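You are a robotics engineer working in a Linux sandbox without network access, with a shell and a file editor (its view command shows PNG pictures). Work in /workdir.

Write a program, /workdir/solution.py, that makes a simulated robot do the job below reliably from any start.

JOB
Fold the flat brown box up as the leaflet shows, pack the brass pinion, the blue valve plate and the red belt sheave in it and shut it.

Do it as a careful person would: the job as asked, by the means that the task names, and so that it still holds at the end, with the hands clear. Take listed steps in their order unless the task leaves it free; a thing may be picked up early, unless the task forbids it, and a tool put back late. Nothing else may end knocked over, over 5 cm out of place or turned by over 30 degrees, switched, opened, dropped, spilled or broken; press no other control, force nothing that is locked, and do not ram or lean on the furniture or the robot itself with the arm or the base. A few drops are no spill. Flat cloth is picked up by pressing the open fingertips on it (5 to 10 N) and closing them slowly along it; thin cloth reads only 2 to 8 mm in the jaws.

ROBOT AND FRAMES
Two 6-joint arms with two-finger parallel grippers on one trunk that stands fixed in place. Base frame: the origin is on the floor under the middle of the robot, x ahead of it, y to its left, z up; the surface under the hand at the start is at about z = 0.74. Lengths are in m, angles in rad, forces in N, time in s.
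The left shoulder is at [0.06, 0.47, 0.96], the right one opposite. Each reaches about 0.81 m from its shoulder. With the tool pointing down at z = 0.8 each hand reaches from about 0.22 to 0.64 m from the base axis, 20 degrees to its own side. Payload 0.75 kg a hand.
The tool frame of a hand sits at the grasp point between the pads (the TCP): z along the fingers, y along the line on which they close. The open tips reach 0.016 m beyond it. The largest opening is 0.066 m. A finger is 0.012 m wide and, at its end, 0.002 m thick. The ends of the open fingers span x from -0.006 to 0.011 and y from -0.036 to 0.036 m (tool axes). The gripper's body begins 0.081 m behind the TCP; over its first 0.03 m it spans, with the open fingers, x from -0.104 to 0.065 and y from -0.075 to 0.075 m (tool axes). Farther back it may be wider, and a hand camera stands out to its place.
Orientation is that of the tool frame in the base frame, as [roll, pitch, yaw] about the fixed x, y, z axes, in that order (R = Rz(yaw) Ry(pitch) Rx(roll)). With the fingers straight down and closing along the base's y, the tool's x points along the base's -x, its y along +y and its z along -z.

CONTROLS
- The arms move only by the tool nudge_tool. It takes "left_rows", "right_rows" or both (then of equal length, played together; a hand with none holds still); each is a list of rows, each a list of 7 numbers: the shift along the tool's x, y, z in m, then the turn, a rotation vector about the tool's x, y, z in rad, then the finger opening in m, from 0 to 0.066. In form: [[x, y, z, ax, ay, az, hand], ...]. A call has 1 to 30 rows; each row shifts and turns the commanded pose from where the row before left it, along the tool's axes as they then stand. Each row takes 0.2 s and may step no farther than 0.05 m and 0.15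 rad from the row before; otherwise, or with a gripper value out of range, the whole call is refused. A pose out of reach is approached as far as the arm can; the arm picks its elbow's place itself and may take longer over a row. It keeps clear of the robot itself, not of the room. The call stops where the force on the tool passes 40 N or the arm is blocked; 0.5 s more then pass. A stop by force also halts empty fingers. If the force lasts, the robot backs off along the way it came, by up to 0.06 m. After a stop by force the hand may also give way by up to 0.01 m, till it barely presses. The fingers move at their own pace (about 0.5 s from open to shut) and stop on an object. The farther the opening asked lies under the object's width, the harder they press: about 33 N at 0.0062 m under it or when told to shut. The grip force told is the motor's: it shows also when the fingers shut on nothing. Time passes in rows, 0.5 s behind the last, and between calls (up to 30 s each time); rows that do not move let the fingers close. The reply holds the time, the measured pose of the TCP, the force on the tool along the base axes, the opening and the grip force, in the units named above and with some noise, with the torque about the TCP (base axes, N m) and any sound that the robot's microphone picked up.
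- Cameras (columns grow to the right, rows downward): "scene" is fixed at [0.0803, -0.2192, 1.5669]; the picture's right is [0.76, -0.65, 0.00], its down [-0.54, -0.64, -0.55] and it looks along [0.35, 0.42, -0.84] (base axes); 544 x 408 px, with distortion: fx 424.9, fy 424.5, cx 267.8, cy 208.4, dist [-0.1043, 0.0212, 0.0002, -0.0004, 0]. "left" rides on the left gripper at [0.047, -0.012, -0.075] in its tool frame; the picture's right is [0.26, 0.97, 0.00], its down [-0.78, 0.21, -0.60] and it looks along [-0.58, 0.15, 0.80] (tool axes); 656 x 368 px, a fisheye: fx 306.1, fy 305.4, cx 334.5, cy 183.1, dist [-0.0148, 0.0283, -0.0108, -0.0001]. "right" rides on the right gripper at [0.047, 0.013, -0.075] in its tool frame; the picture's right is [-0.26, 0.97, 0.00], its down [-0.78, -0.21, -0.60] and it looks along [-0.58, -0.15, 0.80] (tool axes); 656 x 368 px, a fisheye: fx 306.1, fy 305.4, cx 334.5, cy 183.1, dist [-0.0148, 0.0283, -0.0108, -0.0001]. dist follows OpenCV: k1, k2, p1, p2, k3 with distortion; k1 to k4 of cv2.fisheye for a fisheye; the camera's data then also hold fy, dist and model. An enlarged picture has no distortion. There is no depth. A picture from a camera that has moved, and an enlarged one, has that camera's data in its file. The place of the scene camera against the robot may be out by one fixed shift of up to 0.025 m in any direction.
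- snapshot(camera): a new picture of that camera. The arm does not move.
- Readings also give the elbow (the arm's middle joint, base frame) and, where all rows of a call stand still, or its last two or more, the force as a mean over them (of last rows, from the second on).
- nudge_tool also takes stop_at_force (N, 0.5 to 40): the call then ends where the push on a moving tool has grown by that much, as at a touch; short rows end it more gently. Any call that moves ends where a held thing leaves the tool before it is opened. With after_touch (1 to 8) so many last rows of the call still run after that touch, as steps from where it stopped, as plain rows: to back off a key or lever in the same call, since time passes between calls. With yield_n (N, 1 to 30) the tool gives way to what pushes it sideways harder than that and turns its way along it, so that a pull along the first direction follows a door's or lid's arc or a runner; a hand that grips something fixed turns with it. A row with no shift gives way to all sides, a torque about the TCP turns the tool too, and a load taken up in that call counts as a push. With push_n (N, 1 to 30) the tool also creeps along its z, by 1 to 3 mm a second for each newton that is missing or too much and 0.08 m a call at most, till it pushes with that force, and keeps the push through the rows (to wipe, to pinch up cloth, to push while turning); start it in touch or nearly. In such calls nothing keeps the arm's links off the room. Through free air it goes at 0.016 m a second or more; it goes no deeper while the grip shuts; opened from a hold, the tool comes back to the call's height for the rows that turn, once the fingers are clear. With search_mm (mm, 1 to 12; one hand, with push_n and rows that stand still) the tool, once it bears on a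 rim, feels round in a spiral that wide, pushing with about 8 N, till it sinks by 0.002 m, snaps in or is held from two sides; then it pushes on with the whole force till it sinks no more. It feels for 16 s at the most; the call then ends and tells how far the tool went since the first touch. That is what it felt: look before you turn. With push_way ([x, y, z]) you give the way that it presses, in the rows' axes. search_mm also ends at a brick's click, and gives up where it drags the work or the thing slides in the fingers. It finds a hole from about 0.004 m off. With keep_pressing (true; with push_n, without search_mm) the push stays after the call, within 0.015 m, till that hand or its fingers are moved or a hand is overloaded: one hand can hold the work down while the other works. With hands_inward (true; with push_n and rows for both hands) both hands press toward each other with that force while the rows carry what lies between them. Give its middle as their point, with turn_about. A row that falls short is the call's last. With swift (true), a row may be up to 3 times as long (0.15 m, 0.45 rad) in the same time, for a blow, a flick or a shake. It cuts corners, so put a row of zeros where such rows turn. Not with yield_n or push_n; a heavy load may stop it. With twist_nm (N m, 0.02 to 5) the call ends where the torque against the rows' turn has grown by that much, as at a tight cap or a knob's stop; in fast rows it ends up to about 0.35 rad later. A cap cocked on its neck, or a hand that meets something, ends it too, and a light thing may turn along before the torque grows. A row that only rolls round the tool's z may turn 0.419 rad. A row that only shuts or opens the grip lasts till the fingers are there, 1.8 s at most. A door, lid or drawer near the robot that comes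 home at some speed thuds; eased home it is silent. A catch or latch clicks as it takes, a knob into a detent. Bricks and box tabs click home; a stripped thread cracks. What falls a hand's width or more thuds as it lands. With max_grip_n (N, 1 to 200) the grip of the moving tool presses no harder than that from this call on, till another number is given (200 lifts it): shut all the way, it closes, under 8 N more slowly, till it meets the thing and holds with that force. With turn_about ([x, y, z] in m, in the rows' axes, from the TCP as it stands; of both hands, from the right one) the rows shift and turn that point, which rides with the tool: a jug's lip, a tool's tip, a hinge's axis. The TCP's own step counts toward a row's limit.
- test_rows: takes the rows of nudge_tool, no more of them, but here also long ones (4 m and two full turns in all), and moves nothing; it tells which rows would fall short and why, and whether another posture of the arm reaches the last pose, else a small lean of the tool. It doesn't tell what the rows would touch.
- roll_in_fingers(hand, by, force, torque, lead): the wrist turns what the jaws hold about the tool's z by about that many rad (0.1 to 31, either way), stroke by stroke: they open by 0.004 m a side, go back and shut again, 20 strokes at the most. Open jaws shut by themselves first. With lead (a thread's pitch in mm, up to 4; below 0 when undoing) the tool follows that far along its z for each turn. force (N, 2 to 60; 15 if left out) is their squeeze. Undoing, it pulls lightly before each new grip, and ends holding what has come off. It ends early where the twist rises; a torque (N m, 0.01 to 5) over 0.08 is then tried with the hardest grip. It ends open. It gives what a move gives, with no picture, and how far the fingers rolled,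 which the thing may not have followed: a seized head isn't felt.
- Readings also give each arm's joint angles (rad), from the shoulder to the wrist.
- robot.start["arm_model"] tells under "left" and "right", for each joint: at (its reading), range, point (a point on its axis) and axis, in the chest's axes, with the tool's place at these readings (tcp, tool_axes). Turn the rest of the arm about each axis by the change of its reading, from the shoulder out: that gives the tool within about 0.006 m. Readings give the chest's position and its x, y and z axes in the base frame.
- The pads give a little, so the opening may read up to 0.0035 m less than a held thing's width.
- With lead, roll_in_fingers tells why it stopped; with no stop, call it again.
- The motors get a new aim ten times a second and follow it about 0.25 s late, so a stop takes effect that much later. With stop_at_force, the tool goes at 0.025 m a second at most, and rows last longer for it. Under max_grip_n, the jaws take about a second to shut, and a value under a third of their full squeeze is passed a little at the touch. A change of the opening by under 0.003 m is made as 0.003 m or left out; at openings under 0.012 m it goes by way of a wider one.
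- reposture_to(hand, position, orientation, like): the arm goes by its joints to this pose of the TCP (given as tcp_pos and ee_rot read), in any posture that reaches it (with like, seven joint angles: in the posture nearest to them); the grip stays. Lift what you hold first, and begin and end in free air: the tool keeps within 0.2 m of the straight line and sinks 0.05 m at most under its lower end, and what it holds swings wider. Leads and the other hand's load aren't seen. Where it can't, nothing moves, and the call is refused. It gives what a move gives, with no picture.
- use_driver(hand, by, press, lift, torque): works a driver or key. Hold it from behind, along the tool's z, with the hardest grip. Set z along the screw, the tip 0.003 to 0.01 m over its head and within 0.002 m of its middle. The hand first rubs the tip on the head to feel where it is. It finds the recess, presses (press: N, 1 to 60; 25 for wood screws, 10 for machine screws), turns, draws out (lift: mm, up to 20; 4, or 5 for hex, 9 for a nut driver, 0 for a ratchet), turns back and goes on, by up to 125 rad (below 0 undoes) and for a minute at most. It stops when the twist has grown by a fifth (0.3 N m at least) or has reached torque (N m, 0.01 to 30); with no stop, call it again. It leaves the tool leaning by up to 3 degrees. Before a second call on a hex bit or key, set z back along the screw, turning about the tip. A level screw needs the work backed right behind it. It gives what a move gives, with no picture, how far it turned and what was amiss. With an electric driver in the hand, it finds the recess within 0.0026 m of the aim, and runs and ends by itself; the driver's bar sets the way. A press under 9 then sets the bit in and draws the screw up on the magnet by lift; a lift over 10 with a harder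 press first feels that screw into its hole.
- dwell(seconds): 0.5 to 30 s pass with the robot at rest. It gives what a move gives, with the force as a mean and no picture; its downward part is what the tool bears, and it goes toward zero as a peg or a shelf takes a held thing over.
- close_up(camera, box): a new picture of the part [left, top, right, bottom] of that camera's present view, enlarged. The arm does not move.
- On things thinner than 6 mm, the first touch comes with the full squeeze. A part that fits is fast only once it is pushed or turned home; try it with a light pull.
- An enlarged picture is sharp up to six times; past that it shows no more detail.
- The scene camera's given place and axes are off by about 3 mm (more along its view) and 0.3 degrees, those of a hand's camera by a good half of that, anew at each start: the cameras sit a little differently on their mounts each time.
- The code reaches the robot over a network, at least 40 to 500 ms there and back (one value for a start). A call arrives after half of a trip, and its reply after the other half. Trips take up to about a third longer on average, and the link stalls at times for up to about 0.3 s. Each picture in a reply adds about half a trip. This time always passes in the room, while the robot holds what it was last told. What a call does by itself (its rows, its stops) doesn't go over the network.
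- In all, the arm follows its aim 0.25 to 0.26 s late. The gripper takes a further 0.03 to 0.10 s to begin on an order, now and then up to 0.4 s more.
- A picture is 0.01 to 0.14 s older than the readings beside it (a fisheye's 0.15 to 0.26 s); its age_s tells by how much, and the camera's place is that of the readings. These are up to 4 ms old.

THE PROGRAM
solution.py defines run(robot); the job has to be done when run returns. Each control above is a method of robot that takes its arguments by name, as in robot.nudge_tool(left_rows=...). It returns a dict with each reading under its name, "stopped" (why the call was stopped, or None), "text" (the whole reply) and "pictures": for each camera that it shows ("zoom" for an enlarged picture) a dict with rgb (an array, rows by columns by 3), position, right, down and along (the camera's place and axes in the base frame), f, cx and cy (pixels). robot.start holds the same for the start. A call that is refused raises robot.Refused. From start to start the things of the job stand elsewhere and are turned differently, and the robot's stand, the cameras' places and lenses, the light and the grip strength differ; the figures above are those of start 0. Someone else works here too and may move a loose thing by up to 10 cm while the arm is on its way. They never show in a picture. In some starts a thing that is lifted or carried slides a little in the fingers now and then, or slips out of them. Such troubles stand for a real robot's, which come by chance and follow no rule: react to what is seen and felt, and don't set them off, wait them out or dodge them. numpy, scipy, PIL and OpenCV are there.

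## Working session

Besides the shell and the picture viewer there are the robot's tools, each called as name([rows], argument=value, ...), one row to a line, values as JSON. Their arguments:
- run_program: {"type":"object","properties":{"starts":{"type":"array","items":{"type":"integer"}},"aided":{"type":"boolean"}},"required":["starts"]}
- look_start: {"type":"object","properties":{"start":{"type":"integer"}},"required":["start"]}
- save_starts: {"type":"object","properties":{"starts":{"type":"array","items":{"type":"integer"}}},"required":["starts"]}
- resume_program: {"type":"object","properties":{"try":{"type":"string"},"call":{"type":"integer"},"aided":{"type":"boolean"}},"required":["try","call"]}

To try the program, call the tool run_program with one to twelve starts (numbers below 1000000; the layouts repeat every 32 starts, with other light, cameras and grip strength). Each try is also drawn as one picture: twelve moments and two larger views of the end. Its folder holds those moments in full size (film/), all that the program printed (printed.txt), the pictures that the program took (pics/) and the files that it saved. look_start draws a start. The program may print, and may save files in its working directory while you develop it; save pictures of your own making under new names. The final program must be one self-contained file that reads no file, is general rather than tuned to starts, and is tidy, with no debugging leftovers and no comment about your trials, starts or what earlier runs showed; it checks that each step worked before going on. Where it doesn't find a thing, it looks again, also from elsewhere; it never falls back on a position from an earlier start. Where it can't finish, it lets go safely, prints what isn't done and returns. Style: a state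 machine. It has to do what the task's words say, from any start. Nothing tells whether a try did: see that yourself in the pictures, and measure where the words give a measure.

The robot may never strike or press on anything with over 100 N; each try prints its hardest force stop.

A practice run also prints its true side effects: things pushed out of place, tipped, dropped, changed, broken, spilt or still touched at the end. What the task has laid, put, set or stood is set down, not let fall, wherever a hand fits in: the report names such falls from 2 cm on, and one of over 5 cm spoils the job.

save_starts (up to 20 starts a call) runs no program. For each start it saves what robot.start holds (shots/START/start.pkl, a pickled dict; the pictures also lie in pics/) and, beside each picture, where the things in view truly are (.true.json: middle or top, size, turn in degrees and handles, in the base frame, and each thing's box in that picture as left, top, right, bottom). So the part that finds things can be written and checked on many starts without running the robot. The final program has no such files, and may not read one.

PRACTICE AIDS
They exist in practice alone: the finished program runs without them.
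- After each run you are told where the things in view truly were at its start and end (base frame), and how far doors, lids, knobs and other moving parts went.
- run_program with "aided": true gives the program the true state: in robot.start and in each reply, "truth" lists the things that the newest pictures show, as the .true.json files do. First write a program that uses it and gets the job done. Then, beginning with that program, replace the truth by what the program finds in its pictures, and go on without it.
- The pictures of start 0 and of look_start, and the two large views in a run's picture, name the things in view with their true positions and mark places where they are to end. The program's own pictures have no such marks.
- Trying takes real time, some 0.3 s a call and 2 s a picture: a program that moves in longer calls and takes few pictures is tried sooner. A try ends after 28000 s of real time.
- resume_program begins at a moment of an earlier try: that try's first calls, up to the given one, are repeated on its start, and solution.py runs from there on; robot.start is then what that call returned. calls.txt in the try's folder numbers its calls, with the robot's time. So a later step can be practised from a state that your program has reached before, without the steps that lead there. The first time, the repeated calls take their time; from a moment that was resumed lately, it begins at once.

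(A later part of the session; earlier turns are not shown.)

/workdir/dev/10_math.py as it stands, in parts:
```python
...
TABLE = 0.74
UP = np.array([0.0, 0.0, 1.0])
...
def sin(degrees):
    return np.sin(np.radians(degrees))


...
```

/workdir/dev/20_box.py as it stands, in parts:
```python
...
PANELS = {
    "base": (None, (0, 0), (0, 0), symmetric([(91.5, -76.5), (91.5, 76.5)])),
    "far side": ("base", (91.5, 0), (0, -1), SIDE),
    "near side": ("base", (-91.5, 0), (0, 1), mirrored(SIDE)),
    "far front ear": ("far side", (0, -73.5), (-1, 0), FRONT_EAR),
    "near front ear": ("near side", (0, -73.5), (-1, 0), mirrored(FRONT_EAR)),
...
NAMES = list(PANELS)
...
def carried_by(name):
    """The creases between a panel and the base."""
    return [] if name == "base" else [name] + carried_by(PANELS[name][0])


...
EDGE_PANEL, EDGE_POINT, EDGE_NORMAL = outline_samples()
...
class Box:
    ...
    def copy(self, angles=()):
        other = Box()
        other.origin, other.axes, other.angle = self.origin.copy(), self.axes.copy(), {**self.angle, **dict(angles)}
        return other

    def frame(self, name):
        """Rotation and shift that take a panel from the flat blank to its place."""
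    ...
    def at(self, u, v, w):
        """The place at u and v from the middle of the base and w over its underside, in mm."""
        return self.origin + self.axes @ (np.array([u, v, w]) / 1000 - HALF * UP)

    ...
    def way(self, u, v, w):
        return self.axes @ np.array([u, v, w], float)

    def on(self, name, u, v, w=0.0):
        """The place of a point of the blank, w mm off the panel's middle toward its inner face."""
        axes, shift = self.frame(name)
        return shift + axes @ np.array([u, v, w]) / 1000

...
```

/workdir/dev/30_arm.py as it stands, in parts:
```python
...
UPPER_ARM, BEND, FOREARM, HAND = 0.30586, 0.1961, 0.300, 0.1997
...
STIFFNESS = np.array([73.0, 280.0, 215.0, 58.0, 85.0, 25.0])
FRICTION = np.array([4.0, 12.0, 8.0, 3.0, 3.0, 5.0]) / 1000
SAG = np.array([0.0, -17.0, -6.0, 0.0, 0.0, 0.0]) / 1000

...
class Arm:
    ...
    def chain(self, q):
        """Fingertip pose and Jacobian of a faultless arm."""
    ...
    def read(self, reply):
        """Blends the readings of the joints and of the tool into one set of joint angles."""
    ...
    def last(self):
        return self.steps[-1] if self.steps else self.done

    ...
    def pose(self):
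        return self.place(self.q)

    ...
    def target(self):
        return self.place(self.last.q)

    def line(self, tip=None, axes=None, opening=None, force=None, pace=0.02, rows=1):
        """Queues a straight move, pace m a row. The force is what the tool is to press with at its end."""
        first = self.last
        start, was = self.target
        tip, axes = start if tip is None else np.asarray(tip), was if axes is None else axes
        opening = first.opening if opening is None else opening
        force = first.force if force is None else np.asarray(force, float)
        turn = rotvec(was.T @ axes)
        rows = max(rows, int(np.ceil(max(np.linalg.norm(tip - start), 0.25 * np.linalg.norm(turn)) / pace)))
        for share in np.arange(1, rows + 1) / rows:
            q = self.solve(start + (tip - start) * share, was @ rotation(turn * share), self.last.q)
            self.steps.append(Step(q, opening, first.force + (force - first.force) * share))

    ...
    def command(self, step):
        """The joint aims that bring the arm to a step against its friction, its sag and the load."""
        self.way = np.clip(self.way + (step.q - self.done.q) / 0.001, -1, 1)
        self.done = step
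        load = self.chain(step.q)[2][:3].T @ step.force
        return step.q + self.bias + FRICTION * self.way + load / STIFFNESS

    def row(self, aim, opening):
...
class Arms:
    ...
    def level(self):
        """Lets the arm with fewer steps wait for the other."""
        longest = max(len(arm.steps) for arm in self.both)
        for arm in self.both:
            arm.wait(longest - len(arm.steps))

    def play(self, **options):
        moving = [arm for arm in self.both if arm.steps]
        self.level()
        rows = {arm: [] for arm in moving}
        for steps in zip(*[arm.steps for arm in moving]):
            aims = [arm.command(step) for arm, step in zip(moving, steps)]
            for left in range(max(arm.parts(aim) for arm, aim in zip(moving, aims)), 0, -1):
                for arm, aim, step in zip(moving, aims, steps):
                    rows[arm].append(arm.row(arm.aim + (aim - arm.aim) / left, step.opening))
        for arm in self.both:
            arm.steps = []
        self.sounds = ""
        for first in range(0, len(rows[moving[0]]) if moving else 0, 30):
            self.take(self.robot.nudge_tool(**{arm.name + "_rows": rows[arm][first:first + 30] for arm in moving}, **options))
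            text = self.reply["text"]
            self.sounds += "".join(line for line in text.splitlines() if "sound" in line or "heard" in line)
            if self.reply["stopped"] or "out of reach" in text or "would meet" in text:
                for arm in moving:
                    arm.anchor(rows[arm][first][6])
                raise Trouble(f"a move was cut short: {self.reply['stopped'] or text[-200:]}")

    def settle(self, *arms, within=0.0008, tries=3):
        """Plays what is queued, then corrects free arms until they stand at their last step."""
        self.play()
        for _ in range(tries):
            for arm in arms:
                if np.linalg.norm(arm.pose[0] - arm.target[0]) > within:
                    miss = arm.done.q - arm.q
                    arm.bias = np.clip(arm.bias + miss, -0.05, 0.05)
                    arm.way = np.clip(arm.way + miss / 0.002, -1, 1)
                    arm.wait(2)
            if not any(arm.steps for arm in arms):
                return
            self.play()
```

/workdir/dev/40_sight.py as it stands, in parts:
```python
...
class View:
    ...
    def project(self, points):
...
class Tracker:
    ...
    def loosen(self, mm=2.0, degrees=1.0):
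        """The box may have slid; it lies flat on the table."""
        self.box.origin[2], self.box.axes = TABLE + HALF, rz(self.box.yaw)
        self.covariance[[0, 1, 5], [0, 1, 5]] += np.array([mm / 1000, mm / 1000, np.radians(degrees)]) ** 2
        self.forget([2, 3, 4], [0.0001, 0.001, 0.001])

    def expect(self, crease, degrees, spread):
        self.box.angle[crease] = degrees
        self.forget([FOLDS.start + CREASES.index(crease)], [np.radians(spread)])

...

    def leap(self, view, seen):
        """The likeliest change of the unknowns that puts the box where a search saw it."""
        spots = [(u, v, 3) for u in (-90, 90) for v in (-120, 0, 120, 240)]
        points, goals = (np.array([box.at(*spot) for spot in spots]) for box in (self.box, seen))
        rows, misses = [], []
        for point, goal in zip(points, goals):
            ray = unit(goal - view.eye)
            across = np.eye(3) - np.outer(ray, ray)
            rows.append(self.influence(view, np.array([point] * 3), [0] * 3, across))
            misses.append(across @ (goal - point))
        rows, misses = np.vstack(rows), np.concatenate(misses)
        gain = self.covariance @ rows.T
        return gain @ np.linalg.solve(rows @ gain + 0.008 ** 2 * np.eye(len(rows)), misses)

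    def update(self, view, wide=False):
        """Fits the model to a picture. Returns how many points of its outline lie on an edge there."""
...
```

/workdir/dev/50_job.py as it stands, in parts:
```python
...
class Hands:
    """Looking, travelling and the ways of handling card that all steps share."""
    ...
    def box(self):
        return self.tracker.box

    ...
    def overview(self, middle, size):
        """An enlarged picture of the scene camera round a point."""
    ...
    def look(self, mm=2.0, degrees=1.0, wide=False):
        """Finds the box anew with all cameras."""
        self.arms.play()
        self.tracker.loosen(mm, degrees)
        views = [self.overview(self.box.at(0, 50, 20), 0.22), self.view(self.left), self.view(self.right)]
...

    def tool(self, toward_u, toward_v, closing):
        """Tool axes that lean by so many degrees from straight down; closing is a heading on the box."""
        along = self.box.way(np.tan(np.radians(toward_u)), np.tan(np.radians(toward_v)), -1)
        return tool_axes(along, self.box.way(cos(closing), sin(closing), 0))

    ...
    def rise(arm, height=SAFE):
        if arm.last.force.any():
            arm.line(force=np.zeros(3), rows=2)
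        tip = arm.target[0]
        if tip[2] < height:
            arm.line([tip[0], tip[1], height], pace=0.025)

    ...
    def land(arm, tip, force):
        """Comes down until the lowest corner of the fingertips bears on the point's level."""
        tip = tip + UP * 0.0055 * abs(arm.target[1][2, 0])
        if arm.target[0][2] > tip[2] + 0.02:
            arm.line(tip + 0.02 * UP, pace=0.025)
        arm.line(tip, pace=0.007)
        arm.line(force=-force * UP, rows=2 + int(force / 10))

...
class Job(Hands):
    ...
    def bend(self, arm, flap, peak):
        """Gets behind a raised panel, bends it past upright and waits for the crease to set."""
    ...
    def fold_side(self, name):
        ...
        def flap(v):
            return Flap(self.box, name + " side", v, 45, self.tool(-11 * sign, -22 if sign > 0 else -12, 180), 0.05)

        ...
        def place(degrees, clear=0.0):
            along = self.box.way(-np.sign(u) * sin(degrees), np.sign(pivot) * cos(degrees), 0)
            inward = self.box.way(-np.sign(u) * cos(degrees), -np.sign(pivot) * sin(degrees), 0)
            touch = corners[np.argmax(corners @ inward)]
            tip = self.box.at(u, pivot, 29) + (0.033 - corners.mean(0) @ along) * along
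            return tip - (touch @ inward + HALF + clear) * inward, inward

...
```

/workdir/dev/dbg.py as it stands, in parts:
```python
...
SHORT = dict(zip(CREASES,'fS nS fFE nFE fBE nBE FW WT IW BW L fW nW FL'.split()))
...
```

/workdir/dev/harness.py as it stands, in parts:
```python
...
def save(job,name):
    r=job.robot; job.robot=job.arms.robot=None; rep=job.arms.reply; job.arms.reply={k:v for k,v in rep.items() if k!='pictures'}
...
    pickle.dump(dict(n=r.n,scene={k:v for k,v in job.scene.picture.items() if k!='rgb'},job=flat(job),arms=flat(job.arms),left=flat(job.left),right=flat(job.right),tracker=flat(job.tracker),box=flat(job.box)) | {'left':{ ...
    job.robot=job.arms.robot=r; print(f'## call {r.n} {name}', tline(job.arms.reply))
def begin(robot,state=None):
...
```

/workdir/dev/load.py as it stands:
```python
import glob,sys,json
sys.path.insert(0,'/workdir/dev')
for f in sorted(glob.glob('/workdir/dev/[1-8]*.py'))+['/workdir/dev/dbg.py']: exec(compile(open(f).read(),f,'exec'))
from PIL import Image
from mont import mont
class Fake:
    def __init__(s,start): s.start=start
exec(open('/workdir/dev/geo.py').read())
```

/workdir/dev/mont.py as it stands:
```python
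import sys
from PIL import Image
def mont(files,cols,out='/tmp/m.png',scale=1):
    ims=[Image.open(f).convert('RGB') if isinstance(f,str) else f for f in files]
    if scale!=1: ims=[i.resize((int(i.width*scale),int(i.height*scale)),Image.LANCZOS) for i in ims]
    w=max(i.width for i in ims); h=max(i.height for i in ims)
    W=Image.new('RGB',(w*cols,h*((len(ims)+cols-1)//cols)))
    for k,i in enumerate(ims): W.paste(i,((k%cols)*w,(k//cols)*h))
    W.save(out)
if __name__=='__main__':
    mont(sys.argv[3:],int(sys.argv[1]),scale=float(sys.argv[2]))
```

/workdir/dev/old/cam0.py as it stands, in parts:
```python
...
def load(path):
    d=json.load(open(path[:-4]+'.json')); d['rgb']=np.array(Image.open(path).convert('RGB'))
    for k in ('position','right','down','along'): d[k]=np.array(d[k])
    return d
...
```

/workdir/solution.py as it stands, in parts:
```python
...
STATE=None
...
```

```bash
cd /workdir; cat dev/50_job.py; cat dev/harness.py dev/dbg.py dev/mk dev/dry.py dev/geo.py
```

```text
# The job

DOWN = np.diag([-1.0, 1.0, -1.0])
SAFE = TABLE + 0.08


def finger_corners(axes, depth):
    """The corners of the shut fingers, from their tips up to that height over the tips."""
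    corners = []
    for a, b in ((1, 1), (1, -1), (-1, 1), (-1, -1)):
        end, edge = axes @ [0.0055 * a, 0.0015 * b, 0], axes @ [0.36 * a, 0.42 * b, -1]
        corners += [end, end + edge * (depth - end[2]) / edge[2]]
    return np.array(corners)


class Hands:
    """Looking, travelling and the ways of handling card that all steps share."""

    def __init__(self, robot):
        self.robot, self.arms = robot, Arms(robot)
        self.left, self.right = self.arms.both
        self.tracker = Tracker(self.arms)
        self.scene = View(robot.start["pictures"]["scene"], "scene")

    @property
    def box(self):
        return self.tracker.box

    def view(self, arm):
        picture = self.robot.snapshot(camera=arm.name)["pictures"][arm.name]
        view = View(picture, arm.name, arm)
        view.correct(self.tracker.mount[arm.name])
        return view

    def overview(self, middle, size):
        """An enlarged picture of the scene camera round a point."""
        whole = self.scene
        whole.correct(self.tracker.mount["scene"])
        limits = np.array(whole.rgb.shape[1::-1]) - 1
        half = size * whole.picture["f"] / np.linalg.norm(middle - whole.eye) * np.array([4 / 3, 1])
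        half = np.minimum(half, limits / 2)
        centre = np.clip(whole.project(middle), half, limits - half)
        frame = [int(x) for x in (*(centre - half), *(centre + half))]
        view = View(self.robot.close_up(camera="scene", box=frame)["pictures"]["zoom"], "scene")
        view.correct(self.tracker.mount["scene"])
        return view

    def look(self, mm=2.0, degrees=1.0, wide=False):
        """Finds the box anew with all cameras."""
        self.arms.play()
        self.tracker.loosen(mm, degrees)
        views = [self.overview(self.box.at(0, 50, 20), 0.22), self.view(self.left), self.view(self.right)]
        return [self.tracker.update(view, wide) for view in views]

    def tool(self, toward_u, toward_v, closing):
        """Tool axes that lean by so many degrees from straight down; closing is a heading on the box."""
        along = self.box.way(np.tan(np.radians(toward_u)), np.tan(np.radians(toward_v)), -1)
        return tool_axes(along, self.box.way(cos(closing), sin(closing), 0))

    @staticmethod
    def upright(arm, point, roll):
        """Tool axes that lean away from the shoulder no more than it takes to reach the point."""
        heading = np.arctan2(*(point - arm.shoulder)[1::-1])
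        for lean in np.arange(0, 50, 0.5):
            axes = rz(heading) @ ry(-np.radians(lean)) @ DOWN @ rz(np.radians(roll))
            if np.linalg.norm(point - (HAND + TIP[2]) * axes[:, 2] - arm.shoulder) < 0.555:
                break
        return axes

    @staticmethod
    def rise(arm, height=SAFE):
        if arm.last.force.any():
            arm.line(force=np.zeros(3), rows=2)
        tip = arm.target[0]
        if tip[2] < height:
            arm.line([tip[0], tip[1], height], pace=0.025)

    def hover(self, arm, tip, axes, opening, height=SAFE):
        """Travels to a place over this one."""
        self.rise(arm, height)
        arm.swing(np.array([tip[0], tip[1], max(height, tip[2])]), axes, opening)

    @staticmethod
    def land(arm, tip, force):
        """Comes down until the lowest corner of the fingertips bears on the point's level."""
        tip = tip + UP * 0.0055 * abs(arm.target[1][2, 0])
        if arm.target[0][2] > tip[2] + 0.02:
            arm.line(tip + 0.02 * UP, pace=0.025)
        arm.line(tip, pace=0.007)
        arm.line(force=-force * UP, rows=2 + int(force / 10))

    def pin(self, arm, u, v, axes, force=24.0):
        """Holds the card down with the shut fingertips."""
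        self.hover(arm, self.box.at(u, v, 3), axes, 0.0)
        self.arms.level()
        self.land(arm, self.box.at(u, v, 2), force)

    def drag(self, goal, *arms):
        """Slides the box under the hands that pin it."""
        box = self.box
        spots = [box.local(arm.target[0]) for arm in arms]
        rows = 2 + int(max(np.linalg.norm(goal.at(*spot) - box.at(*spot)) for spot in spots) / 0.012)
        for arm, spot in zip(arms, spots):
            arm.line(force=arm.last.force + 0.35 * abs(arm.last.force[2]) * unit(goal.at(*spot) - box.at(*spot) + 1e-9))
        turn = wrap(goal.yaw - box.yaw)
        for share in np.arange(1, rows + 1) / rows:
            between = Box(*(box.origin + (goal.origin - box.origin) * share)[:2], box.yaw + turn * share)
            for arm, spot in zip(arms, spots):
                tip = between.at(*spot)
                arm.line(tip, self.upright(arm, tip, -90 * arm.side) if len(arms) > 1 else None, pace=0.03)
        for arm in arms:
            arm.wait(1)
            arm.line(force=arm.last.force * UP)
        self.arms.play()
        box.axes = goal.axes
        box.origin = box.origin + np.mean([arm.pose[0] - box.at(*spot) for arm, spot in zip(arms, spots)], 0) * (1, 1, 0)


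class Flap:
    """A panel whose neighbour lies flat, and the finger that works on it from outside."""

    def __init__(self, box, name, along, width, axes, opening):
        _, pivot, axis, _ = PANELS[name]
        self.name, self.width, self.axes, self.opening = name, width / 1000, axes, opening
        self.crease = box.at(*(np.array(pivot) + along * np.abs(axis)), 1.5)
        self.out = box.way(axis[1] * -1, axis[0], 0)
        self.finger = axes[:, 1] * np.sign(axes[:, 1] @ self.out) * opening / 2

    def spoke(self, degrees):
        return self.out * cos(degrees) + UP * sin(degrees)

    def tip(self, degrees, radius, under=HALF):
        """Where the tool is when its outer finger is at the panel's outer face."""
        return self.crease + radius * self.spoke(degrees) - under * self.spoke(degrees + 90) - self.finger


class Job(Hands):
    def calibrate(self):
        for lean, spin, height in ((0, 0, 0.20), (40, -80, 0.10), (15, 80, 0.12), (45, 20, 0.09)):
            for arm in self.arms.both:
                axes = rz(-arm.side * (1.0 + lean / 80)) @ ry(-np.radians(lean)) @ DOWN @ rz(np.radians(spin))
                arm.swing(np.array([0.38, 0.08 + 0.14 * arm.side, TABLE + height]), axes)
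            self.look(0, 0, wide=True)

    def place_blank(self, goal):
        for _ in range(4):
            if np.linalg.norm(self.box.origin - goal.origin) < 0.008 and abs(wrap(self.box.yaw - goal.yaw)) < 0.045:
                return
            for arm, v in ((self.left, 70), (self.right, -150)):
                self.hover(arm, self.box.at(0, v, 3), self.upright(arm, self.box.at(0, v, 3), -90 * arm.side), 0.0)
            self.arms.level()
            for arm, v in ((self.left, 70), (self.right, -150)):
                self.land(arm, self.box.at(0, v, 2), 18)
            self.arms.level()
            self.drag(goal, self.left, self.right)
            for arm in self.arms.both:
                self.rise(arm)
            self.look(20, 10, wide=True)
        raise Trouble("the blank could not be slid into place")

    def raise_edge(self, arm, holder, flap, push):
        """Lifts a flat panel's edge by friction, far enough for it to stay off the table."""
        start = flap.tip(0, flap.width + 0.009)
        self.land(arm, start - 0.001 * UP, 5)
        drop = arm.target[0] - start
        self.probe('landed')
        arm.line(flap.tip(0, flap.width) + drop, pace=0.004)
        self.probe('slid')
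        self.arms.level()
        held = holder.last.force
        holder.line(force=held + 0.45 * push * flap.out, rows=3)
        arm.line(force=-push * flap.out - 2 * UP, rows=3)
        self.probe('pushed')
        for degrees in range(4, 49, 4):
            arm.line(flap.tip(degrees, flap.width) + drop,
                     force=min(4.5, degrees / 4) * flap.spoke(degrees + 90) - push * flap.spoke(degrees))
        self.probe('lifted')
        self.arms.level()
        holder.line(force=held, rows=2)
        arm.line(force=np.zeros(3), rows=2)
        arm.line(flap.tip(0, flap.width + 0.012) + 0.04 * UP, pace=0.015)
        self.tracker.expect(flap.name, 13, 8)

    def bend(self, arm, flap, peak):
        """Gets behind a raised panel, bends it past upright and waits for the crease to set."""
        now = self.box.angle[flap.name]
        drop = UP * 0.0055 * abs(flap.axes[2, 0])
        outside = flap.tip(0, flap.width + 0.012) + drop
        arm.line(outside + 0.035 * UP, flap.axes, pace=0.025)
        arm.line(outside + UP * max(0.001, flap.width * sin(now) - 0.012), flap.axes, pace=0.012)
        for degrees in np.arange(max(now, 12), 61, 6):
            arm.line(flap.tip(degrees, flap.width) + drop - 0.008 * UP + 0.002 * flap.out, force=-5 * flap.out)
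        for degrees in np.linspace(max(now, 66), peak, 15):
            arm.line(flap.tip(degrees, flap.width - 0.008) + drop * (degrees > 110),
                     force=(0.045 * degrees + 0.3 * max(0, degrees - 135)) * flap.spoke(degrees + 90))
        arm.wait(22)
        for degrees in np.linspace(peak - 10, 65, 7):
            arm.line(flap.tip(degrees, flap.width - 0.008), force=np.zeros(3))
        self.tracker.expect(flap.name, 0.585 * peak, 6)

    def fold_side(self, name):
        sign = 1 if name == "far" else -1
        arm, holder = self.left, self.right

        def flap(v):
            return Flap(self.box, name + " side", v, 45, self.tool(-11 * sign, -22 if sign > 0 else -12, 180), 0.05)

        self.hover(arm, flap(5).tip(0, 0.054), flap(5).axes, 0.05)
        self.pin(holder, -40 if sign > 0 else 30, -20, self.tool(6, 32, 0))
        self.look()
        self.raise_edge(arm, holder, flap(5), 13)
        self.look(3, 2)
        self.bend(arm, flap(50), 151)
        for ear in (" front ear", " back ear"):
            self.tracker.expect(name + ear, -20, 12)
        self.rise(arm)
        self.look(3, 2)

    def fold_ear(self, arm, name, axes, peak):
        """Sweeps the shut fingers round the corner with the ear before them."""
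        corners = finger_corners(axes, 0.016)
        pivot = PANELS[name][1][1]
        u = PANELS[PANELS[name][0]][1][0]

        def place(degrees, clear=0.0):
            along = self.box.way(-np.sign(u) * sin(degrees), np.sign(pivot) * cos(degrees), 0)
            inward = self.box.way(-np.sign(u) * cos(degrees), -np.sign(pivot) * sin(degrees), 0)
            touch = corners[np.argmax(corners @ inward)]
            tip = self.box.at(u, pivot, 29) + (0.033 - corners.mean(0) @ along) * along
            return tip - (touch @ inward + HALF + clear) * inward, inward

        first = min(self.box.angle[name], 60) - 12
        self.hover(arm, place(first, 0.006)[0], axes, 0.0)
        arm.line(place(first, 0.006)[0], pace=0.015)
        for degrees in np.linspace(first, peak, 18):
            tip, inward = place(degrees)
            arm.line(tip, force=0.018 * max(0, degrees) * inward)
        arm.wait(10)
        for degrees in np.linspace(peak - 15, 75, 4):
            arm.line(place(degrees)[0], force=np.zeros(3))
        self.rise(arm)
        self.tracker.expect(name, 0.55 * peak, 8)


class Counted:
    def __init__(s, robot, n=0): s._r=robot; s.start=robot.start; s.Refused=robot.Refused; s.n=n
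    def __getattr__(s, k):
        f=getattr(s._r,k)
        def g(**kw):
            s.n+=1; return f(**kw)
        return g
def save(job,name):
    r=job.robot; job.robot=job.arms.robot=None; rep=job.arms.reply; job.arms.reply={k:v for k,v in rep.items() if k!='pictures'}
    def flat(o): return {k:v for k,v in o.__dict__.items() if k not in ('robot','arms','left','right','both','tracker','box','scene')}
    pickle.dump(dict(n=r.n,scene={k:v for k,v in job.scene.picture.items() if k!='rgb'},job=flat(job),arms=flat(job.arms),left=flat(job.left),right=flat(job.right),tracker=flat(job.tracker),box=flat(job.box)) | {'left':{**flat(job.left),'done':tuple(job.left.done)},'right':{**flat(job.right),'done':tuple(job.right.done)}},open(f'state_{r.n}_{name}.pkl','wb'))
    job.robot=job.arms.robot=r; print(f'## call {r.n} {name}', tline(job.arms.reply))
def begin(robot,state=None):
    C=Counted(robot)
    if state:
        import base64; S=pickle.loads(base64.b64decode(state)); C.n=S['n']
        C.start={**S['arms']['reply'],'pictures':{'scene':{**S['scene'],'rgb':np.zeros((408,544,3),np.uint8)} if 'scene' in S else C.snapshot(camera='scene')['pictures']['scene']}}
    job=Job(C)
    if state:
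        for k,o in dict(job=job,arms=job.arms,left=job.left,right=job.right,tracker=job.tracker,box=job.box).items(): o.__dict__.update(S[k])
        for a in job.arms.both: a.done=Step(*a.done)
    return job
def rep(job,tag,*arms):
    print(tag,tline(job.arms.reply),*[f"| {a.name[0]} {np.round(job.box.local(a.pose[0]),1)} e{np.round(job.box.axes.T@(a.pose[0]-a.target[0])*1000,1)} F{np.round(job.box.axes.T@a.force).astype(int)} g{a.opening*1000:.1f}" for a in arms], job.arms.sounds)
def zoom(job,name,size=0.13,at=(0,0,20)):
    v=job.scene
    c=job.box.at(*at); p=v.project(c); r=size*v.picture['f']/np.linalg.norm(c-v.eye)
    b=[int(max(0,p[0]-r*4/3)),int(max(0,p[1]-r)),int(min(543,p[0]+r*4/3)),int(min(407,p[1]+r))]
    im=job.robot.close_up(camera='scene',box=b)['pictures']['zoom']['rgb']; cv2.imwrite(f'z_{job.robot.n:03d}_{name}.png',np.asarray(im)[...,::-1])
def fin(p,ax,g=OPEN,s=1): return p+s*ax[:,1]*g/2
def est(job):
    b=job.box; return f"est {np.round(b.origin[:2],4)} y{np.degrees(b.yaw):.1f} "+' '.join(f"{SHORT[c]}={a:.0f}({job.tracker.doubt(c):.0f})" for c,a in b.angle.items() if abs(a)>=0.5)
def peek(job,*arms):
    for a in arms:
        v=job.view(a); n=job.tracker.update(v); draw(job.tracker,v,f'd_{job.robot.n:03d}_{a.name}.png'); print('look',a.name,n,est(job))
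def err(job):
    r=job.last_truth; B=truth(r).get('flat brown box'); b=job.box
    s=f"t={r['clock']:.0f} "
    if B: s+=f"d{np.round((b.origin[:2]-B['centre'][:2])*1000).astype(int)} dy{np.degrees(b.yaw)-B['yaw']:.1f} @{B['centre'][:2]}{B['yaw']:.0f}"+(f" TILT{B['tilt']}" if B['tilt'] else '')
    else: s+=f"est@{np.round(b.origin[:2],3)}{np.degrees(b.yaw):.0f}"
    T=job.true_angle
    for c,a in b.angle.items():
        t=T.get(c,0)
        if abs(a)>=1 or abs(t)>=1:
            x=f" {SHORT[c]}={t:.0f}/{a:.0f}"+(f"({job.tracker.doubt(c):.0f})" if job.tracker.doubt(c)>2.5 else '')
            if job.said.get(c)!=x: s+=x
            job.said[c]=x
    return s
_look=Hands.look; _update=Tracker.update
def look(self,*a,**k):
    self.views=[]
    def upd(tr,view,*a,**k): self.views.append(view); return _update(tr,view,*a,**k)
    Tracker.update=upd; n=_look(self,*a,**k); Tracker.update=_update
    ims=[draw(self.tracker,v) for v in self.views]; ims=[cv2.resize(i,(int(i.shape[1]*500/i.shape[0]),500),interpolation=cv2.INTER_AREA) for i in ims]
    cv2.imwrite(f'd_{self.robot.n:03d}.jpg',np.hstack(ims)[...,::-1]); del self.views
    self.last_truth=self.robot.seen; self.true_angle=self.robot.angles; self.__dict__.setdefault('said',{})
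    print(f'look {self.robot.n}',n,err(self)); del self.last_truth; return n
Hands.look=look
def _getattr(s,k):
    f=getattr(s._r,k)
    def g(**kw):
        s.n+=1; r=f(**kw); s.angles.update(true_angles(r))
        if 'flat brown box' in truth(r): s.seen['truth']=r['truth']
        if 'clock' in r: s.seen['clock']=r['clock']
        if 'heard' in r['text'] or 'ound:' in r['text'] or 'icrophone' in r['text']: print('   SOUND',s.n,[l[:150] for l in r['text'].splitlines() if 'heard' in l or 'ound:' in l or 'icrophone' in l])
        return r
    return g
Counted.__getattr__=_getattr; Counted.angles={}; Counted.seen={}
def seed(job):
    B=truth(job.robot.start)['flat brown box']; job.tracker.box=Box(*B['centre'][:2],np.radians(B['yaw'])); job.tracker.loosen(12,2)
def seed(job):
    job.tracker.box=job.tracker.search(View(job.robot.start['pictures']['scene'],'scene'))[0]; job.tracker.loosen(30,4)
def probe(self,tag):
    if PROBE and (PROBE is True or tag in PROBE): self.arms.play(); rep(self,tag,*self.arms.both)
Hands.probe=probe; PROBE=False


import pickle
np.set_printoptions(precision=3, suppress=True, linewidth=200)
TN = {'far side':'right side','near side':'left side','far front ear':'right front ear','near front ear':'left front ear','far back ear':'right back ear','near back ear':'left back ear','far wing':'right lid wing','near wing':'left lid wing','flap':'lid flap'}
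SHORT = dict(zip(CREASES,'fS nS fFE nFE fBE nBE FW WT IW BW L fW nW FL'.split()))
def truth(r): return {t['name'].replace('flat brown box ',''):t for t in r.get('truth',[])}
def true_angles(r):
    T=truth(r); return {c:T[TN.get(c,c)]['now'] for c in CREASES if TN.get(c,c) in T}
def tline(r,all=False):
    B=truth(r).get('flat brown box',{})
    return f"t={r['clock']:.0f} {B.get('centre')} y{B.get('yaw')} t{B.get('tilt')} "+' '.join(f"{SHORT[c]}={a:.0f}" for c,a in true_angles(r).items() if all or abs(a)>=0.5)
def draw(tr,view,name=None):
    im=np.ascontiguousarray(view.picture['rgb']).copy(); im=cv2.resize(im,None,fx=2,fy=2,interpolation=cv2.INTER_CUBIC)
    _,_,px,_,_=tr.outline(view)
    for p in px: cv2.circle(im,tuple(np.int32(np.clip((p*2+0.5)*4,-1e5,1e5))),4,(255,0,0),-1,cv2.LINE_AA,2)
    if name: cv2.imwrite(name,im[...,::-1])
    return im
#!/bin/bash
# dev/mk [state.pkl] < experiment
cd /workdir; (cat dev/[1-8]*.py dev/dbg.py dev/harness.py; if [ -n "$1" ]; then echo "STATE='$(base64 -w0 $1)'"; else echo STATE=None; fi; cat -) > solution.py; python3 -m py_compile solution.py
# offline walk-through with clearance figures
exec(open('/workdir/dev/load.py').read())
import pickle
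class Dry(Job):
    verbose=True
    def look(self,*a,**k): self.arms.play(); return [99]*3
def _play(self,**o):
    import inspect
    who=[f.function for f in inspect.stack()[1:4] if f.function not in ('look','<module>')]
    if not any(a.steps for a in self.both): self.sounds=''; return
    n=max(len(a.steps) for a in self.both); self.level(); box=self.job.box
    gap=(1e9,0); body={a.name:(1e9,'') for a in self.both}; q3={a.name:9 for a in self.both}; q5=dict(q3); dq=dict.fromkeys(q3,0); xm=dict(q3); xx=dict.fromkeys(q3,0); last=None
    for i,st in enumerate(zip(*[a.steps for a in self.both])):
        if last is not None and all(np.allclose(s.q,l.q) for s,l in zip(st,last)): continue
        C=[]
        for k,(a,s) in enumerate(zip(self.both,st)):
            c=cloud(*a.place(s.q),s.opening); C.append(np.vstack(c)[::3]); P=c[2][::2]
            g={SHORT.get(k,k):v for k,v in panel_gap(box,P[P[:,2]<TABLE+0.26]).items()} if (P[:,2]<TABLE+0.26).any() else {}; g['table']=(P[:,2].min()-TABLE)*1000
            m=min(g,key=g.get); body[a.name]=min(body[a.name],(g[m],f'{m}@{i}'))
            q3[a.name]=min(q3[a.name],s.q[2]); q5[a.name]=min(q5[a.name],abs(s.q[4])); low=C[-1][C[-1][:,2]<0.875]
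            if len(low): xm[a.name]=min(xm[a.name],low[:,0].min()); xx[a.name]=max(xx[a.name],low[:,0].max())
            if last is not None: dq[a.name]=max(dq[a.name],np.abs(s.q-last[k].q).max())
        gap=min(gap,(cKDTree(C[0]).query(C[1])[0].min()*1000,i)); last=st
    print(f"{'/'.join(who[:2]):28s} n={n:3d} gap={gap[0]:.0f}@{gap[1]} "+' | '.join(f"{a.name[0]}: body {body[a.name][0]:.0f} {body[a.name][1]} q3 {q3[a.name]:.2f} q5 {q5[a.name]:.2f} dq {dq[a.name]:.2f} x {xm[a.name]:.2f}..{xx[a.name]:.2f} q456 {np.round(a.steps[-1].q[3:],1)}" for a in self.both))
    for a in self.both: a.done=a.steps[-1]; a.q=a.done.q.copy(); a.opening=a.done.opening; a.steps=[]
    self.sounds=''
Arms.play=_play
def dry(x,y,yaw=0,angles={}):
    job=Dry(Fake(pickle.load(open('/workdir/shots/8/start.pkl','rb')))); job.arms.job=job; job.tracker.box=Box(x,y,np.radians(yaw)).copy(angles); return job
Dry.probe=lambda s,t:None
# offline clearance model of the gripper (tool frame, mm, origin at the TCP)
from scipy.spatial import cKDTree
def _box(x0,x1,y0,y1,z0,z1,s=5):
    g=[np.linspace(a,b,max(2,int(abs(b-a)/s)+1)) for a,b in ((x0,x1),(y0,y1),(z0,z1))]
    P=np.stack(np.meshgrid(*g,indexing='ij'),-1).reshape(-1,3)
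    m=np.zeros(len(P),bool)
    for k in range(3): m|=(P[:,k]==g[k][0])|(P[:,k]==g[k][-1])
    return P[m]
def _finger():
    out=[]
    for z in np.r_[np.arange(16,-20,-2.),np.arange(-20,-80,-4.)]:
        d=16-z; hw=min(30,5.5+d*24.5/68); y0=min(d*0.087,6); y1=min(1.5+d*0.424,32)
        for x in np.linspace(2.5-hw,2.5+hw,max(4,int(hw))): out+=[(x,y0,z),(x,y1,z)]
        for y in np.linspace(y0,y1,max(2,int((y1-y0)/3))): out+=[(2.5-hw,y,z),(2.5+hw,y,z)]
    return np.array(out)
FINGER=_finger()
BODY=np.vstack([_box(-32,32,-75,75,-103,-78),_box(38,66,-28,28,-105,-68),_box(-115,-65,-22,22,-125,-80),_box(-70,-30,-12,12,-125,-100),_box(-32,32,-32,32,-200,-103)])
def cloud(tip,axes,opening):
    g=opening*500
    F=[FINGER+(0,g,0),(FINGER+(0,g,0))*(1,-1,1)]
    return [tip+(P/1000-TIP)@axes.T for P in (F[0],F[1],BODY)]
def panel_gap(box,P,names=None):
    out={}
    for name in names or NAMES:
        axes,shift=box.frame(name); q=(P-shift)@axes*1000
        poly=np.array(PANELS[name][3],float); a=poly; b=np.roll(poly,-1,0); e=b-a
        t=np.clip(((q[:,None,:2]-a)*e).sum(2)/(e*e).sum(1),0,1); d=np.linalg.norm(q[:,None,:2]-a-t[...,None]*e,axis=2).min(1)
        c=((a[:,1]>q[:,1:2])!=(b[:,1]>q[:,1:2]))&(q[:,0:1]<e[:,0]*(q[:,1:2]-a[:,1])/(e[:,1]+1e-12)+a[:,0]); d[c.sum(1)%2==1]=0
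        out[name]=np.where(d>0,np.hypot(d,np.maximum(abs(q[:,2])-1.5,0)),abs(q[:,2])-1.5).min()
    return out
def clear(box,tip,axes,opening,lim=12):
    s=[]
    for tag,P in zip(('f+','f-','body'),cloud(tip,axes,opening)):
        g={SHORT.get(k,k):v for k,v in panel_gap(box,P).items()}; g['table']=(P[:,2].min()-TABLE)*1000
        s+=[f'{tag}:{k}={v:.0f}' for k,v in g.items() if v<lim]
    return ' '.join(s)
def apart(a,b):
    return cKDTree(np.vstack(cloud(*a))).query(np.vstack(cloud(*b)))[0].min()*1000
```

```bash
cd /workdir; tail -40 solution.py; ls runs/030_start8 runs/030_start3; cat runs/030_start8/printed.txt | head -20
```

```text
Hands.look=look
def _getattr(s,k):
    f=getattr(s._r,k)
    def g(**kw):
        s.n+=1; r=f(**kw); s.angles.update(true_angles(r))
        if 'flat brown box' in truth(r): s.seen['truth']=r['truth']
        if 'clock' in r: s.seen['clock']=r['clock']
        if 'heard' in r['text'] or 'ound:' in r['text'] or 'icrophone' in r['text']: print('   SOUND',s.n,[l[:150] for l in r['text'].splitlines() if 'heard' in l or 'ound:' in l or 'icrophone' in l])
        return r
    return g
Counted.__getattr__=_getattr; Counted.angles={}; Counted.seen={}
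def seed(job):
    B=truth(job.robot.start)['flat brown box']; job.tracker.box=Box(*B['centre'][:2],np.radians(B['yaw'])); job.tracker.loosen(12,2)
def seed(job):
    job.tracker.box=job.tracker.search(View(job.robot.start['pictures']['scene'],'scene'))[0]; job.tracker.loosen(30,4)
def probe(self,tag):
    if PROBE and (PROBE is True or tag in PROBE): self.arms.play(); rep(self,tag,*self.arms.both)
Hands.probe=probe; PROBE=False
STATE=None
def run(robot):
    job=begin(robot,STATE); A=job.arms; j=job; rng=np.random.default_rng(1); D=[]
    for k in range(14):
        for a in A.both:
            while True:
                p=np.array([rng.uniform(0.29,0.52),a.side*rng.uniform(0.12,0.2),TABLE+rng.uniform(0.10,0.15)])
                ax=rotation(np.r_[rng.normal(0,0.2,2),0])@j.upright(a,p,rng.uniform(-110,110))
                try:
                    q=a.solve(p,ax,np.array([0,0,0,0,1,0.]))
                    if q[2]>0.85 and q[4]>0.3: break
                except Trouble: pass
            a.swing(p,ax)
        for m in range(3):
            if m:
                for a in A.both:
                    try: a.line(a.target[0]+rng.normal(0,0.012,3)*(1,1,0.7),pace=0.008)
                    except Trouble: a.wait()
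            try: A.play()
            except Trouble as e: print(e); continue
            for a in A.both: D.append(np.r_[a.side,m,a.done.q,a.q,a.way,a.aim])
    np.save('D.npy',np.array(D))
runs/030_start3:
D.npy
calls.txt
film
film.png
pics
printed.txt
solution.py

runs/030_start8:
D.npy
calls.txt
film
film.png
pics
printed.txt
solution.py
```

View /workdir/start0/pics/000_scene.png

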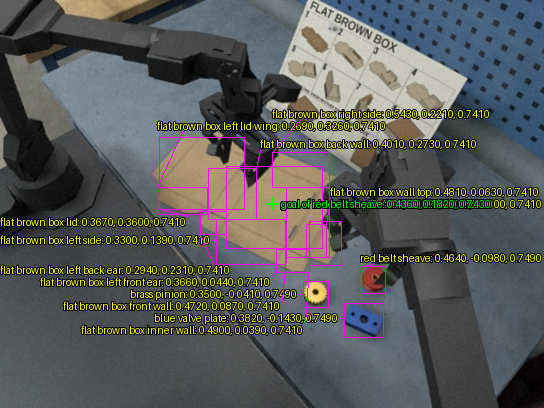

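```bash
cd /workdir; cat > /tmp/fit.py <<'E'
exec(open('/workdir/dev/load.py').read())
for st in (8,3):
    D=np.load(f'/workdir/runs/030_start{st}/D.npy')
    for side in (1,-1):
        d=D[D[:,0]==side]; m=d[:,1]; want=d[:,2:8]; q=d[:,8:14]; way=d[:,14:20]; aim=d[:,20:26]
        e=(aim-q)*1000
        print(st,side,len(d))
        for j in range(6):
            a=q[:,1]; b=q[:,1]+q[:,2]
            X=np.c_[np.ones(len(d)),way[:,j]]
            c=np.linalg.lstsq(X,e[:,j],rcond=None)[0]; r=e[:,j]-X@c
            X2=np.c_[X,np.sin(a+BEND),np.sin(b)]
            c2=np.linalg.lstsq(X2,e[:,j],rcond=None)[0]; r2=e[:,j]-X2@c2
            print('  j',j,'c',np.round(c,1),'sd',r.std().round(1),[r[m==k].std().round(1) for k in range(3)],'| c2',np.round(c2,1),r2.std().round(1), 'now miss',((q-want)[:,j]*1000).mean().round(1),((q-want)[:,j]*1000).std().round(1))
E
python3 /tmp/fit.py
```

```text
8 1 42
  j 0 c [-0.3  5.2] sd 1.6 [np.float64(1.3), np.float64(1.8), np.float64(1.5)] | c2 [-16.    5.2  -2.4  18.6] 1.5 now miss 0.5 2.0
  j 1 c [-7.7 13.3] sd 3.7 [np.float64(2.9), np.float64(3.5), np.float64(4.4)] | c2 [ 16.   14.  -10.1 -17.9] 3.3 now miss -9.4 3.9
  j 2 c [2.3 8. ] sd 5.5 [np.float64(4.7), np.float64(5.2), np.float64(6.3)] | c2 [-49.3   8.8  -6.5  59.7] 5.3 now miss -8.3 5.5
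  j 3 c [4.7 1.2] sd 3.5 [np.float64(2.9), np.float64(3.4), np.float64(4.1)] | c2 [ 34.1   1.6  24.9 -49.7] 3.2 now miss -4.7 3.9
  j 4 c [-2.5  2.2] sd 3.9 [np.float64(3.7), np.float64(4.7), np.float64(3.1)] | c2 [ 11.9   2.3 -10.7  -7.5] 3.6 now miss 2.5 4.0
  j 5 c [-1.5  4.8] sd 3.2 [np.float64(3.4), np.float64(2.3), np.float64(3.7)] | c2 [-45.5   4.7 -13.6  56.8] 3.0 now miss 1.5 3.2
8 -1 42
  j 0 c [0.7 4.9] sd 1.7 [np.float64(1.8), np.float64(1.2), np.float64(2.0)] | c2 [-5.2  4.9 -0.6  6.7] 1.7 now miss -0.7 1.9
  j 1 c [-7.4 11. ] sd 5.3 [np.float64(5.1), np.float64(5.3), np.float64(5.1)] | c2 [ 44.5  12.7 -21.9 -39. ] 3.3 now miss -9.7 5.4
  j 2 c [5.2 5.2] sd 7.3 [np.float64(7.4), np.float64(7.2), np.float64(6.6)] | c2 [-78.3   7.2  11.3  80.1] 5.9 now miss -10.9 7.8
  j 3 c [-0.4  2.3] sd 3.0 [np.float64(2.9), np.float64(3.1), np.float64(2.5)] | c2 [  6.5   2.5 -11.5   1. ] 2.6 now miss 0.4 3.0
  j 4 c [-3.9  0.9] sd 4.9 [np.float64(5.1), np.float64(4.6), np.float64(4.5)] | c2 [ 33.5   1.5  -9.3 -32.8] 4.2 now miss 3.6 5.3
  j 5 c [1.3 6.6] sd 3.1 [np.float64(3.7), np.float64(2.7), np.float64(2.7)] | c2 [ 17.8   6.5   9.4 -24.2] 3.0 now miss -1.5 3.5
3 1 42
  j 0 c [0.4 3.9] sd 1.4 [np.float64(1.3), np.float64(1.4), np.float64(1.5)] | c2 [-18.4   4.   -8.5  26.3] 1.3 now miss -0.4 1.4
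  j 1 c [-7.7 12.1] sd 3.9 [np.float64(3.0), np.float64(3.1), np.float64(5.0)] | c2 [ 15.6  13.4 -28.2  -4.2] 2.1 now miss -9.3 3.9
  j 2 c [2.3 7.6] sd 4.5 [np.float64(4.1), np.float64(3.2), np.float64(5.6)] | c2 [-22.6   8.9  24.4   8.3] 3.4 now miss -8.2 4.5
  j 3 c [-2.5  2.5] sd 4.2 [np.float64(3.5), np.float64(4.6), np.float64(4.3)] | c2 [ 51.7   3.1  35.5 -84. ] 3.6 now miss 2.5 4.2
  j 4 c [-1.   1.5] sd 3.9 [np.float64(3.6), np.float64(2.9), np.float64(4.8)] | c2 [-12.3   1.4 -28.   32.7] 3.1 now miss 1.1 4.2
  j 5 c [1.4 5.5] sd 3.8 [np.float64(3.6), np.float64(3.5), np.float64(4.0)] | c2 [-34.2   5.8 -31.   60.8] 3.2 now miss -1.3 3.8
3 -1 42
  j 0 c [0.2 5.1] sd 1.4 [np.float64(1.5), np.float64(1.4), np.float64(1.3)] | c2 [ 14.3   5.    2.8 -17. ] 1.3 now miss -0.3 1.8
  j 1 c [-9.4 10.9] sd 5.3 [np.float64(3.8), np.float64(6.1), np.float64(5.2)] | c2 [ 29.2  13.  -33.8 -16.2] 2.4 now miss -7.8 5.4
  j 2 c [3.9 6.7] sd 6.6 [np.float64(6.0), np.float64(7.9), np.float64(5.2)] | c2 [-51.9   8.7  23.5  42. ] 4.9 now miss -9.8 6.7
  j 3 c [-7.3  2. ] sd 2.3 [np.float64(2.0), np.float64(2.7), np.float64(2.3)] | c2 [-40.9   1.9 -18.9  49.3] 1.9 now miss 7.4 2.5
  j 4 c [-2.5  0.9] sd 4.6 [np.float64(4.6), np.float64(5.4), np.float64(3.5)] | c2 [ 32.5   1.4 -14.9 -26.3] 3.6 now miss 2.2 5.1
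  j 5 c [3.  4.8] sd 3.0 [np.float64(2.5), np.float64(3.3), np.float64(2.9)] | c2 [ 39.5   4.7   3.6 -41.4] 2.7 now miss -2.9 3.1
```

```bash
cd /workdir; cat > /tmp/fit.py <<'E'
exec(open('/workdir/dev/load.py').read())
import pickle
np.set_printoptions(precision=1,suppress=True,linewidth=200)
job=Job(Fake(pickle.load(open('/workdir/shots/8/start.pkl','rb'))))
for st in (8,3):
    D=np.load(f'/workdir/runs/030_start{st}/D.npy')
    S=pickle.load(open(f'/workdir/shots/{st}/start.pkl','rb'))
    for side,arm in ((1,job.left),(-1,job.right)):
        d=D[D[:,0]==side]; m=d[:,1]; want=d[:,2:8]; q=d[:,8:14]; way=d[:,14:20]; aim=d[:,20:26]
        e=(aim-q)*1000
        A=[]
        for k in range(len(d)):
            tip,ax,J=arm.chain(q[k]); Ji=np.linalg.inv(J)
            r=tip-np.array([0.33,0.13*side,1.0])
            T=np.block([[np.eye(3),-np.array([[0,-r[2],r[1]],[r[2],0,-r[0]],[-r[1],r[0],0]])],[np.zeros((3,3)),np.eye(3)]])
            G=np.zeros((6,4)); a=np.sin(q[k,1]+BEND); b=np.sin(q[k,1]+q[k,2])
            G[1,0]=a; G[1,1]=b; G[2,2]=b; G[:,3]=J[2]/STIFFNESS*1000
            A.append(np.c_[Ji@T,np.diag(way[k]),G])
        A=np.array(A)
        for name,cols in (('E+f',12),('E+f+g',16)):
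            X=A[:,:,:cols].reshape(-1,cols); c=np.linalg.lstsq(X,e.ravel(),rcond=None)[0]; r=(e.ravel()-X@c).reshape(-1,6)
            cart=np.array([arm.chain(q[k])[2][:3]@r[k] for k in range(len(d))])
            print(st,side,name,c,'res',r.std(0),'mm',cart.std(0))
E
python3 /tmp/fit.py
```

```text
8 1 E+f [-0.5  0.6  1.6  0.8 -6.5 -0.2  5.1 13.4  8.1  1.   2.1  4.6] res [1.6 3.6 5.4 4.  3.8 3.6] mm [1.2 0.7 1. ]
8 1 E+f+g [ -0.7   0.8  -9.1  17.3  16.1  -0.3   5.3  14.    8.7   1.5   2.2   5.1  -4.1 -19.5  -7.1   0.9] res [1.6 3.3 5.3 2.5 3.7 2.7] mm [1.  0.8 1. ]
8 -1 E+f [-1.  -0.4  1.4  2.9 -2.6 -1.2  4.7 11.4  5.8  2.   1.2  6.4] res [1.8 4.6 6.2 3.3 4.5 3.1] mm [1.  1.  1.3]
8 -1 E+f+g [ -1.4  -0.8 -10.3 -18.3  19.5  -1.1   4.9  12.9   6.8   2.3   1.3   6.8 -15.3  -7.8  -7.2   2.8] res [1.7 3.4 5.6 2.3 4.2 3.1] mm [0.9 0.9 1.1]
3 1 E+f [-0.7  0.5  2.5 -3.6 -1.   0.2  3.8 12.   7.7  2.5  1.6  5.5] res [1.5 3.9 4.  4.4 3.6 3.9] mm [0.8 0.9 1.4]
3 1 E+f+g [ -1.4   1.1 -10.5  17.4  27.1  -0.3   4.   13.4   8.7   2.8   1.6   6.  -22.3  -6.2  -9.6   2.6] res [1.4 2.3 3.4 2.3 3.4 2.8] mm [0.6 0.8 1. ]
3 -1 E+f [-0.5 -1.1  2.1 -1.2 -8.3 -0.7  4.9 11.2  7.   1.6  1.2  4.7] res [1.5 4.5 5.5 2.7 4.1 2.9] mm [0.8 0.7 1.2]
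3 -1 E+f+g [ -1.6  -2.1  -6.7 -18.8  10.   -0.4   5.   13.1   8.4   1.8   1.3   5.  -23.    6.8 -11.7   2.7] res [1.5 2.3 4.3 1.9 3.4 2.8] mm [0.6 0.7 0.7]
```

```bash
cd /workdir; python3 - <<'E'
import re
s=open('dev/30_arm.py').read()
s=s.replace("FRICTION = np.array([4.0, 12.0, 8.0, 3.0, 3.0, 5.0]) / 1000\nSAG = np.array([0.0, -17.0, -6.0, 0.0, 0.0, 0.0]) / 1000",
"FRICTION = np.array([4.7, 12.5, 8.0, 2.0, 1.5, 5.0]) / 1000\nSAG = np.array([0.0, -8.0, 3.0, 0.0, -2.5, 0.0]) / 1000")
s=s.replace('''        self.way = np.clip(self.way + (step.q - self.done.q) / 0.001, -1, 1)
        self.done = step
        load = self.chain(step.q)[2][:3].T @ step.force
        return step.q + self.bias + FRICTION * self.way + load / STIFFNESS
''','''        was, now = (s.q + self.chain(s.q)[2][:3].T @ s.force / STIFFNESS for s in (self.done, step))
        self.way, self.done = np.clip(self.way + (now - was) / 0.001, -1, 1), step
        return now + self.bias + FRICTION * self.way

    def learn(self):
        """Takes note of how far from its aim a free arm has come to rest."""
        if not self.done.force.any() and self.target[0][2] > TABLE + 0.015 and np.linalg.norm(self.miss) < 0.012:
            self.bias = self.bias + 0.5 * (self.done.q - self.q)
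''')
s=s.replace('''    def line(self, tip=None''','''    @property
    def miss(self):
        return self.pose[0] - self.place(self.done.q)[0]

    def line(self, tip=None''')
s=s.replace('''        moving = [arm for arm in self.both if arm.steps]
        self.level()
''','''        moving = [arm for arm in self.both if arm.steps]
        travelling = [arm for arm in moving if np.abs(arm.last.q - arm.done.q).max() > 0.05]
        self.level()
''')
i=s.index("\n    def settle(")
s=s[:i]+'''        for arm in travelling:
            arm.learn()
'''
open('dev/30_arm.py','w').write(s)

s=open('dev/40_sight.py').read()
s=s.replace('''    def leap(self, view, seen):''','''    @staticmethod
    def cover(view, box, names):
        """Where in the picture these panels are."""
        image = np.zeros(view.card.shape, np.uint8)
        for name in names:
            axes, shift = box.frame(name)
            pixels = view.project(EDGE_POINT[EDGE_PANEL == NAMES.index(name)] @ axes.T + shift)
            cv2.fillPoly(image, [np.int32(np.clip(pixels, -2000, 2000) * 16)], 1, shift=4)
        return image > 0

    def scan(self, views, crease, angles):
        """For each of these angles of a crease: by how many square mm the panels on it cover more card than table."""
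        moved = [name for name in NAMES if crease in carried_by(name)]
        scores = np.zeros(len(angles))
        for view in views:
            free = ~self.cover(view, self.box, [name for name in NAMES if name not in moved])
            pixel = 1000 * np.linalg.norm(self.box.on(crease, *PANELS[crease][3][0]) - view.eye) / view.picture["f"]
            evidence = (view.card.astype(np.float32) - view.table) * free * pixel ** 2
            scores += [evidence[self.cover(view, self.box.copy({crease: a}), moved)].sum() for a in angles]
        return scores

    def leap(self, view, seen):''')
open('dev/40_sight.py','w').write(s)

s=open('dev/50_job.py').read()
s=s.replace('''    def look(self, mm=2.0, degrees=1.0, wide=False):
        """Finds the box anew with all cameras."""
        self.arms.play()
        self.tracker.loosen(mm, degrees)
        views = [self.overview(self.box.at(0, 50, 20), 0.22), self.view(self.left), self.view(self.right)]
        return [self.tracker.update(view, wide) for view in views]
''','''    def look(self, mm=2.0, degrees=1.0, wide=False, folds=()):
        """Finds the box anew with all cameras, and the creases that may have moved within these bounds."""
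        self.arms.play()
        tracker = self.tracker
        tracker.loosen(mm, degrees)
        views = [self.overview(self.box.at(0, 50, 20), 0.22), self.view(self.left), self.view(self.right)]
        for crease, low, high in folds:
            angles = np.arange(low, high + 1, 3.0)
            scores = tracker.scan(views, crease, angles) - 1.0 * np.abs(angles - self.box.angle[crease])
            tracker.expect(crease, angles[scores.argmax()], 6)
            self.scanned(crease, angles, scores)
        return [tracker.update(view, wide) for view in views]
''')
s=s.replace('''        self.land(arm, start - 0.001 * UP, 5)
        drop = arm.target[0] - start
''','''        self.land(arm, start, 7)
        drop = arm.target[0] - start
''')
s=s.replace("arm.line(force=-push * flap.out - 2 * UP, rows=3)","arm.line(force=-push * flap.out - 6 * UP, rows=3)")
s=s.replace("self.tool(-11 * sign, -22 if sign > 0 else -12, 180), 0.05)","self.tool(-11 * sign, -22 if sign > 0 else -12, 180 + 10 * sign), 0.05)")
s=s.replace('''        self.look(3, 2)
        self.bend(arm, flap(50), 151)''','''        self.look(3, 2, folds=[(name + " side", 0, 40)])
        self.bend(arm, flap(50), 151)''')
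s=s.replace('''        self.rise(arm)
        self.look(3, 2)

    def fold_ear''','''        self.rise(arm)
        self.look(3, 2, folds=[(name + " side", 0, 120), (name + " front ear", -60, 30), (name + " back ear", -60, 30)])

    def fold_ear''')
open('dev/50_job.py','w').write(s)
open('dev/harness.py','a').write('''def scanned(self,c,a,s):
    if SCAN: print('   scan',SHORT[c],'best',a[s.argmax()],(s-s.max()).astype(int)[::2].tolist())
Hands.scanned=scanned; SCAN=True
''')
E
dev/mk runs/029_start8/state_33_placed.pkl <<'E'
def run(robot):
    global PROBE
    job=begin(robot,STATE); PROBE=True
    for a in job.arms.both: a.bias=SAG.copy()
    job.fold_side('far'); save(job,'far')
E
```

```text
(no output)
```

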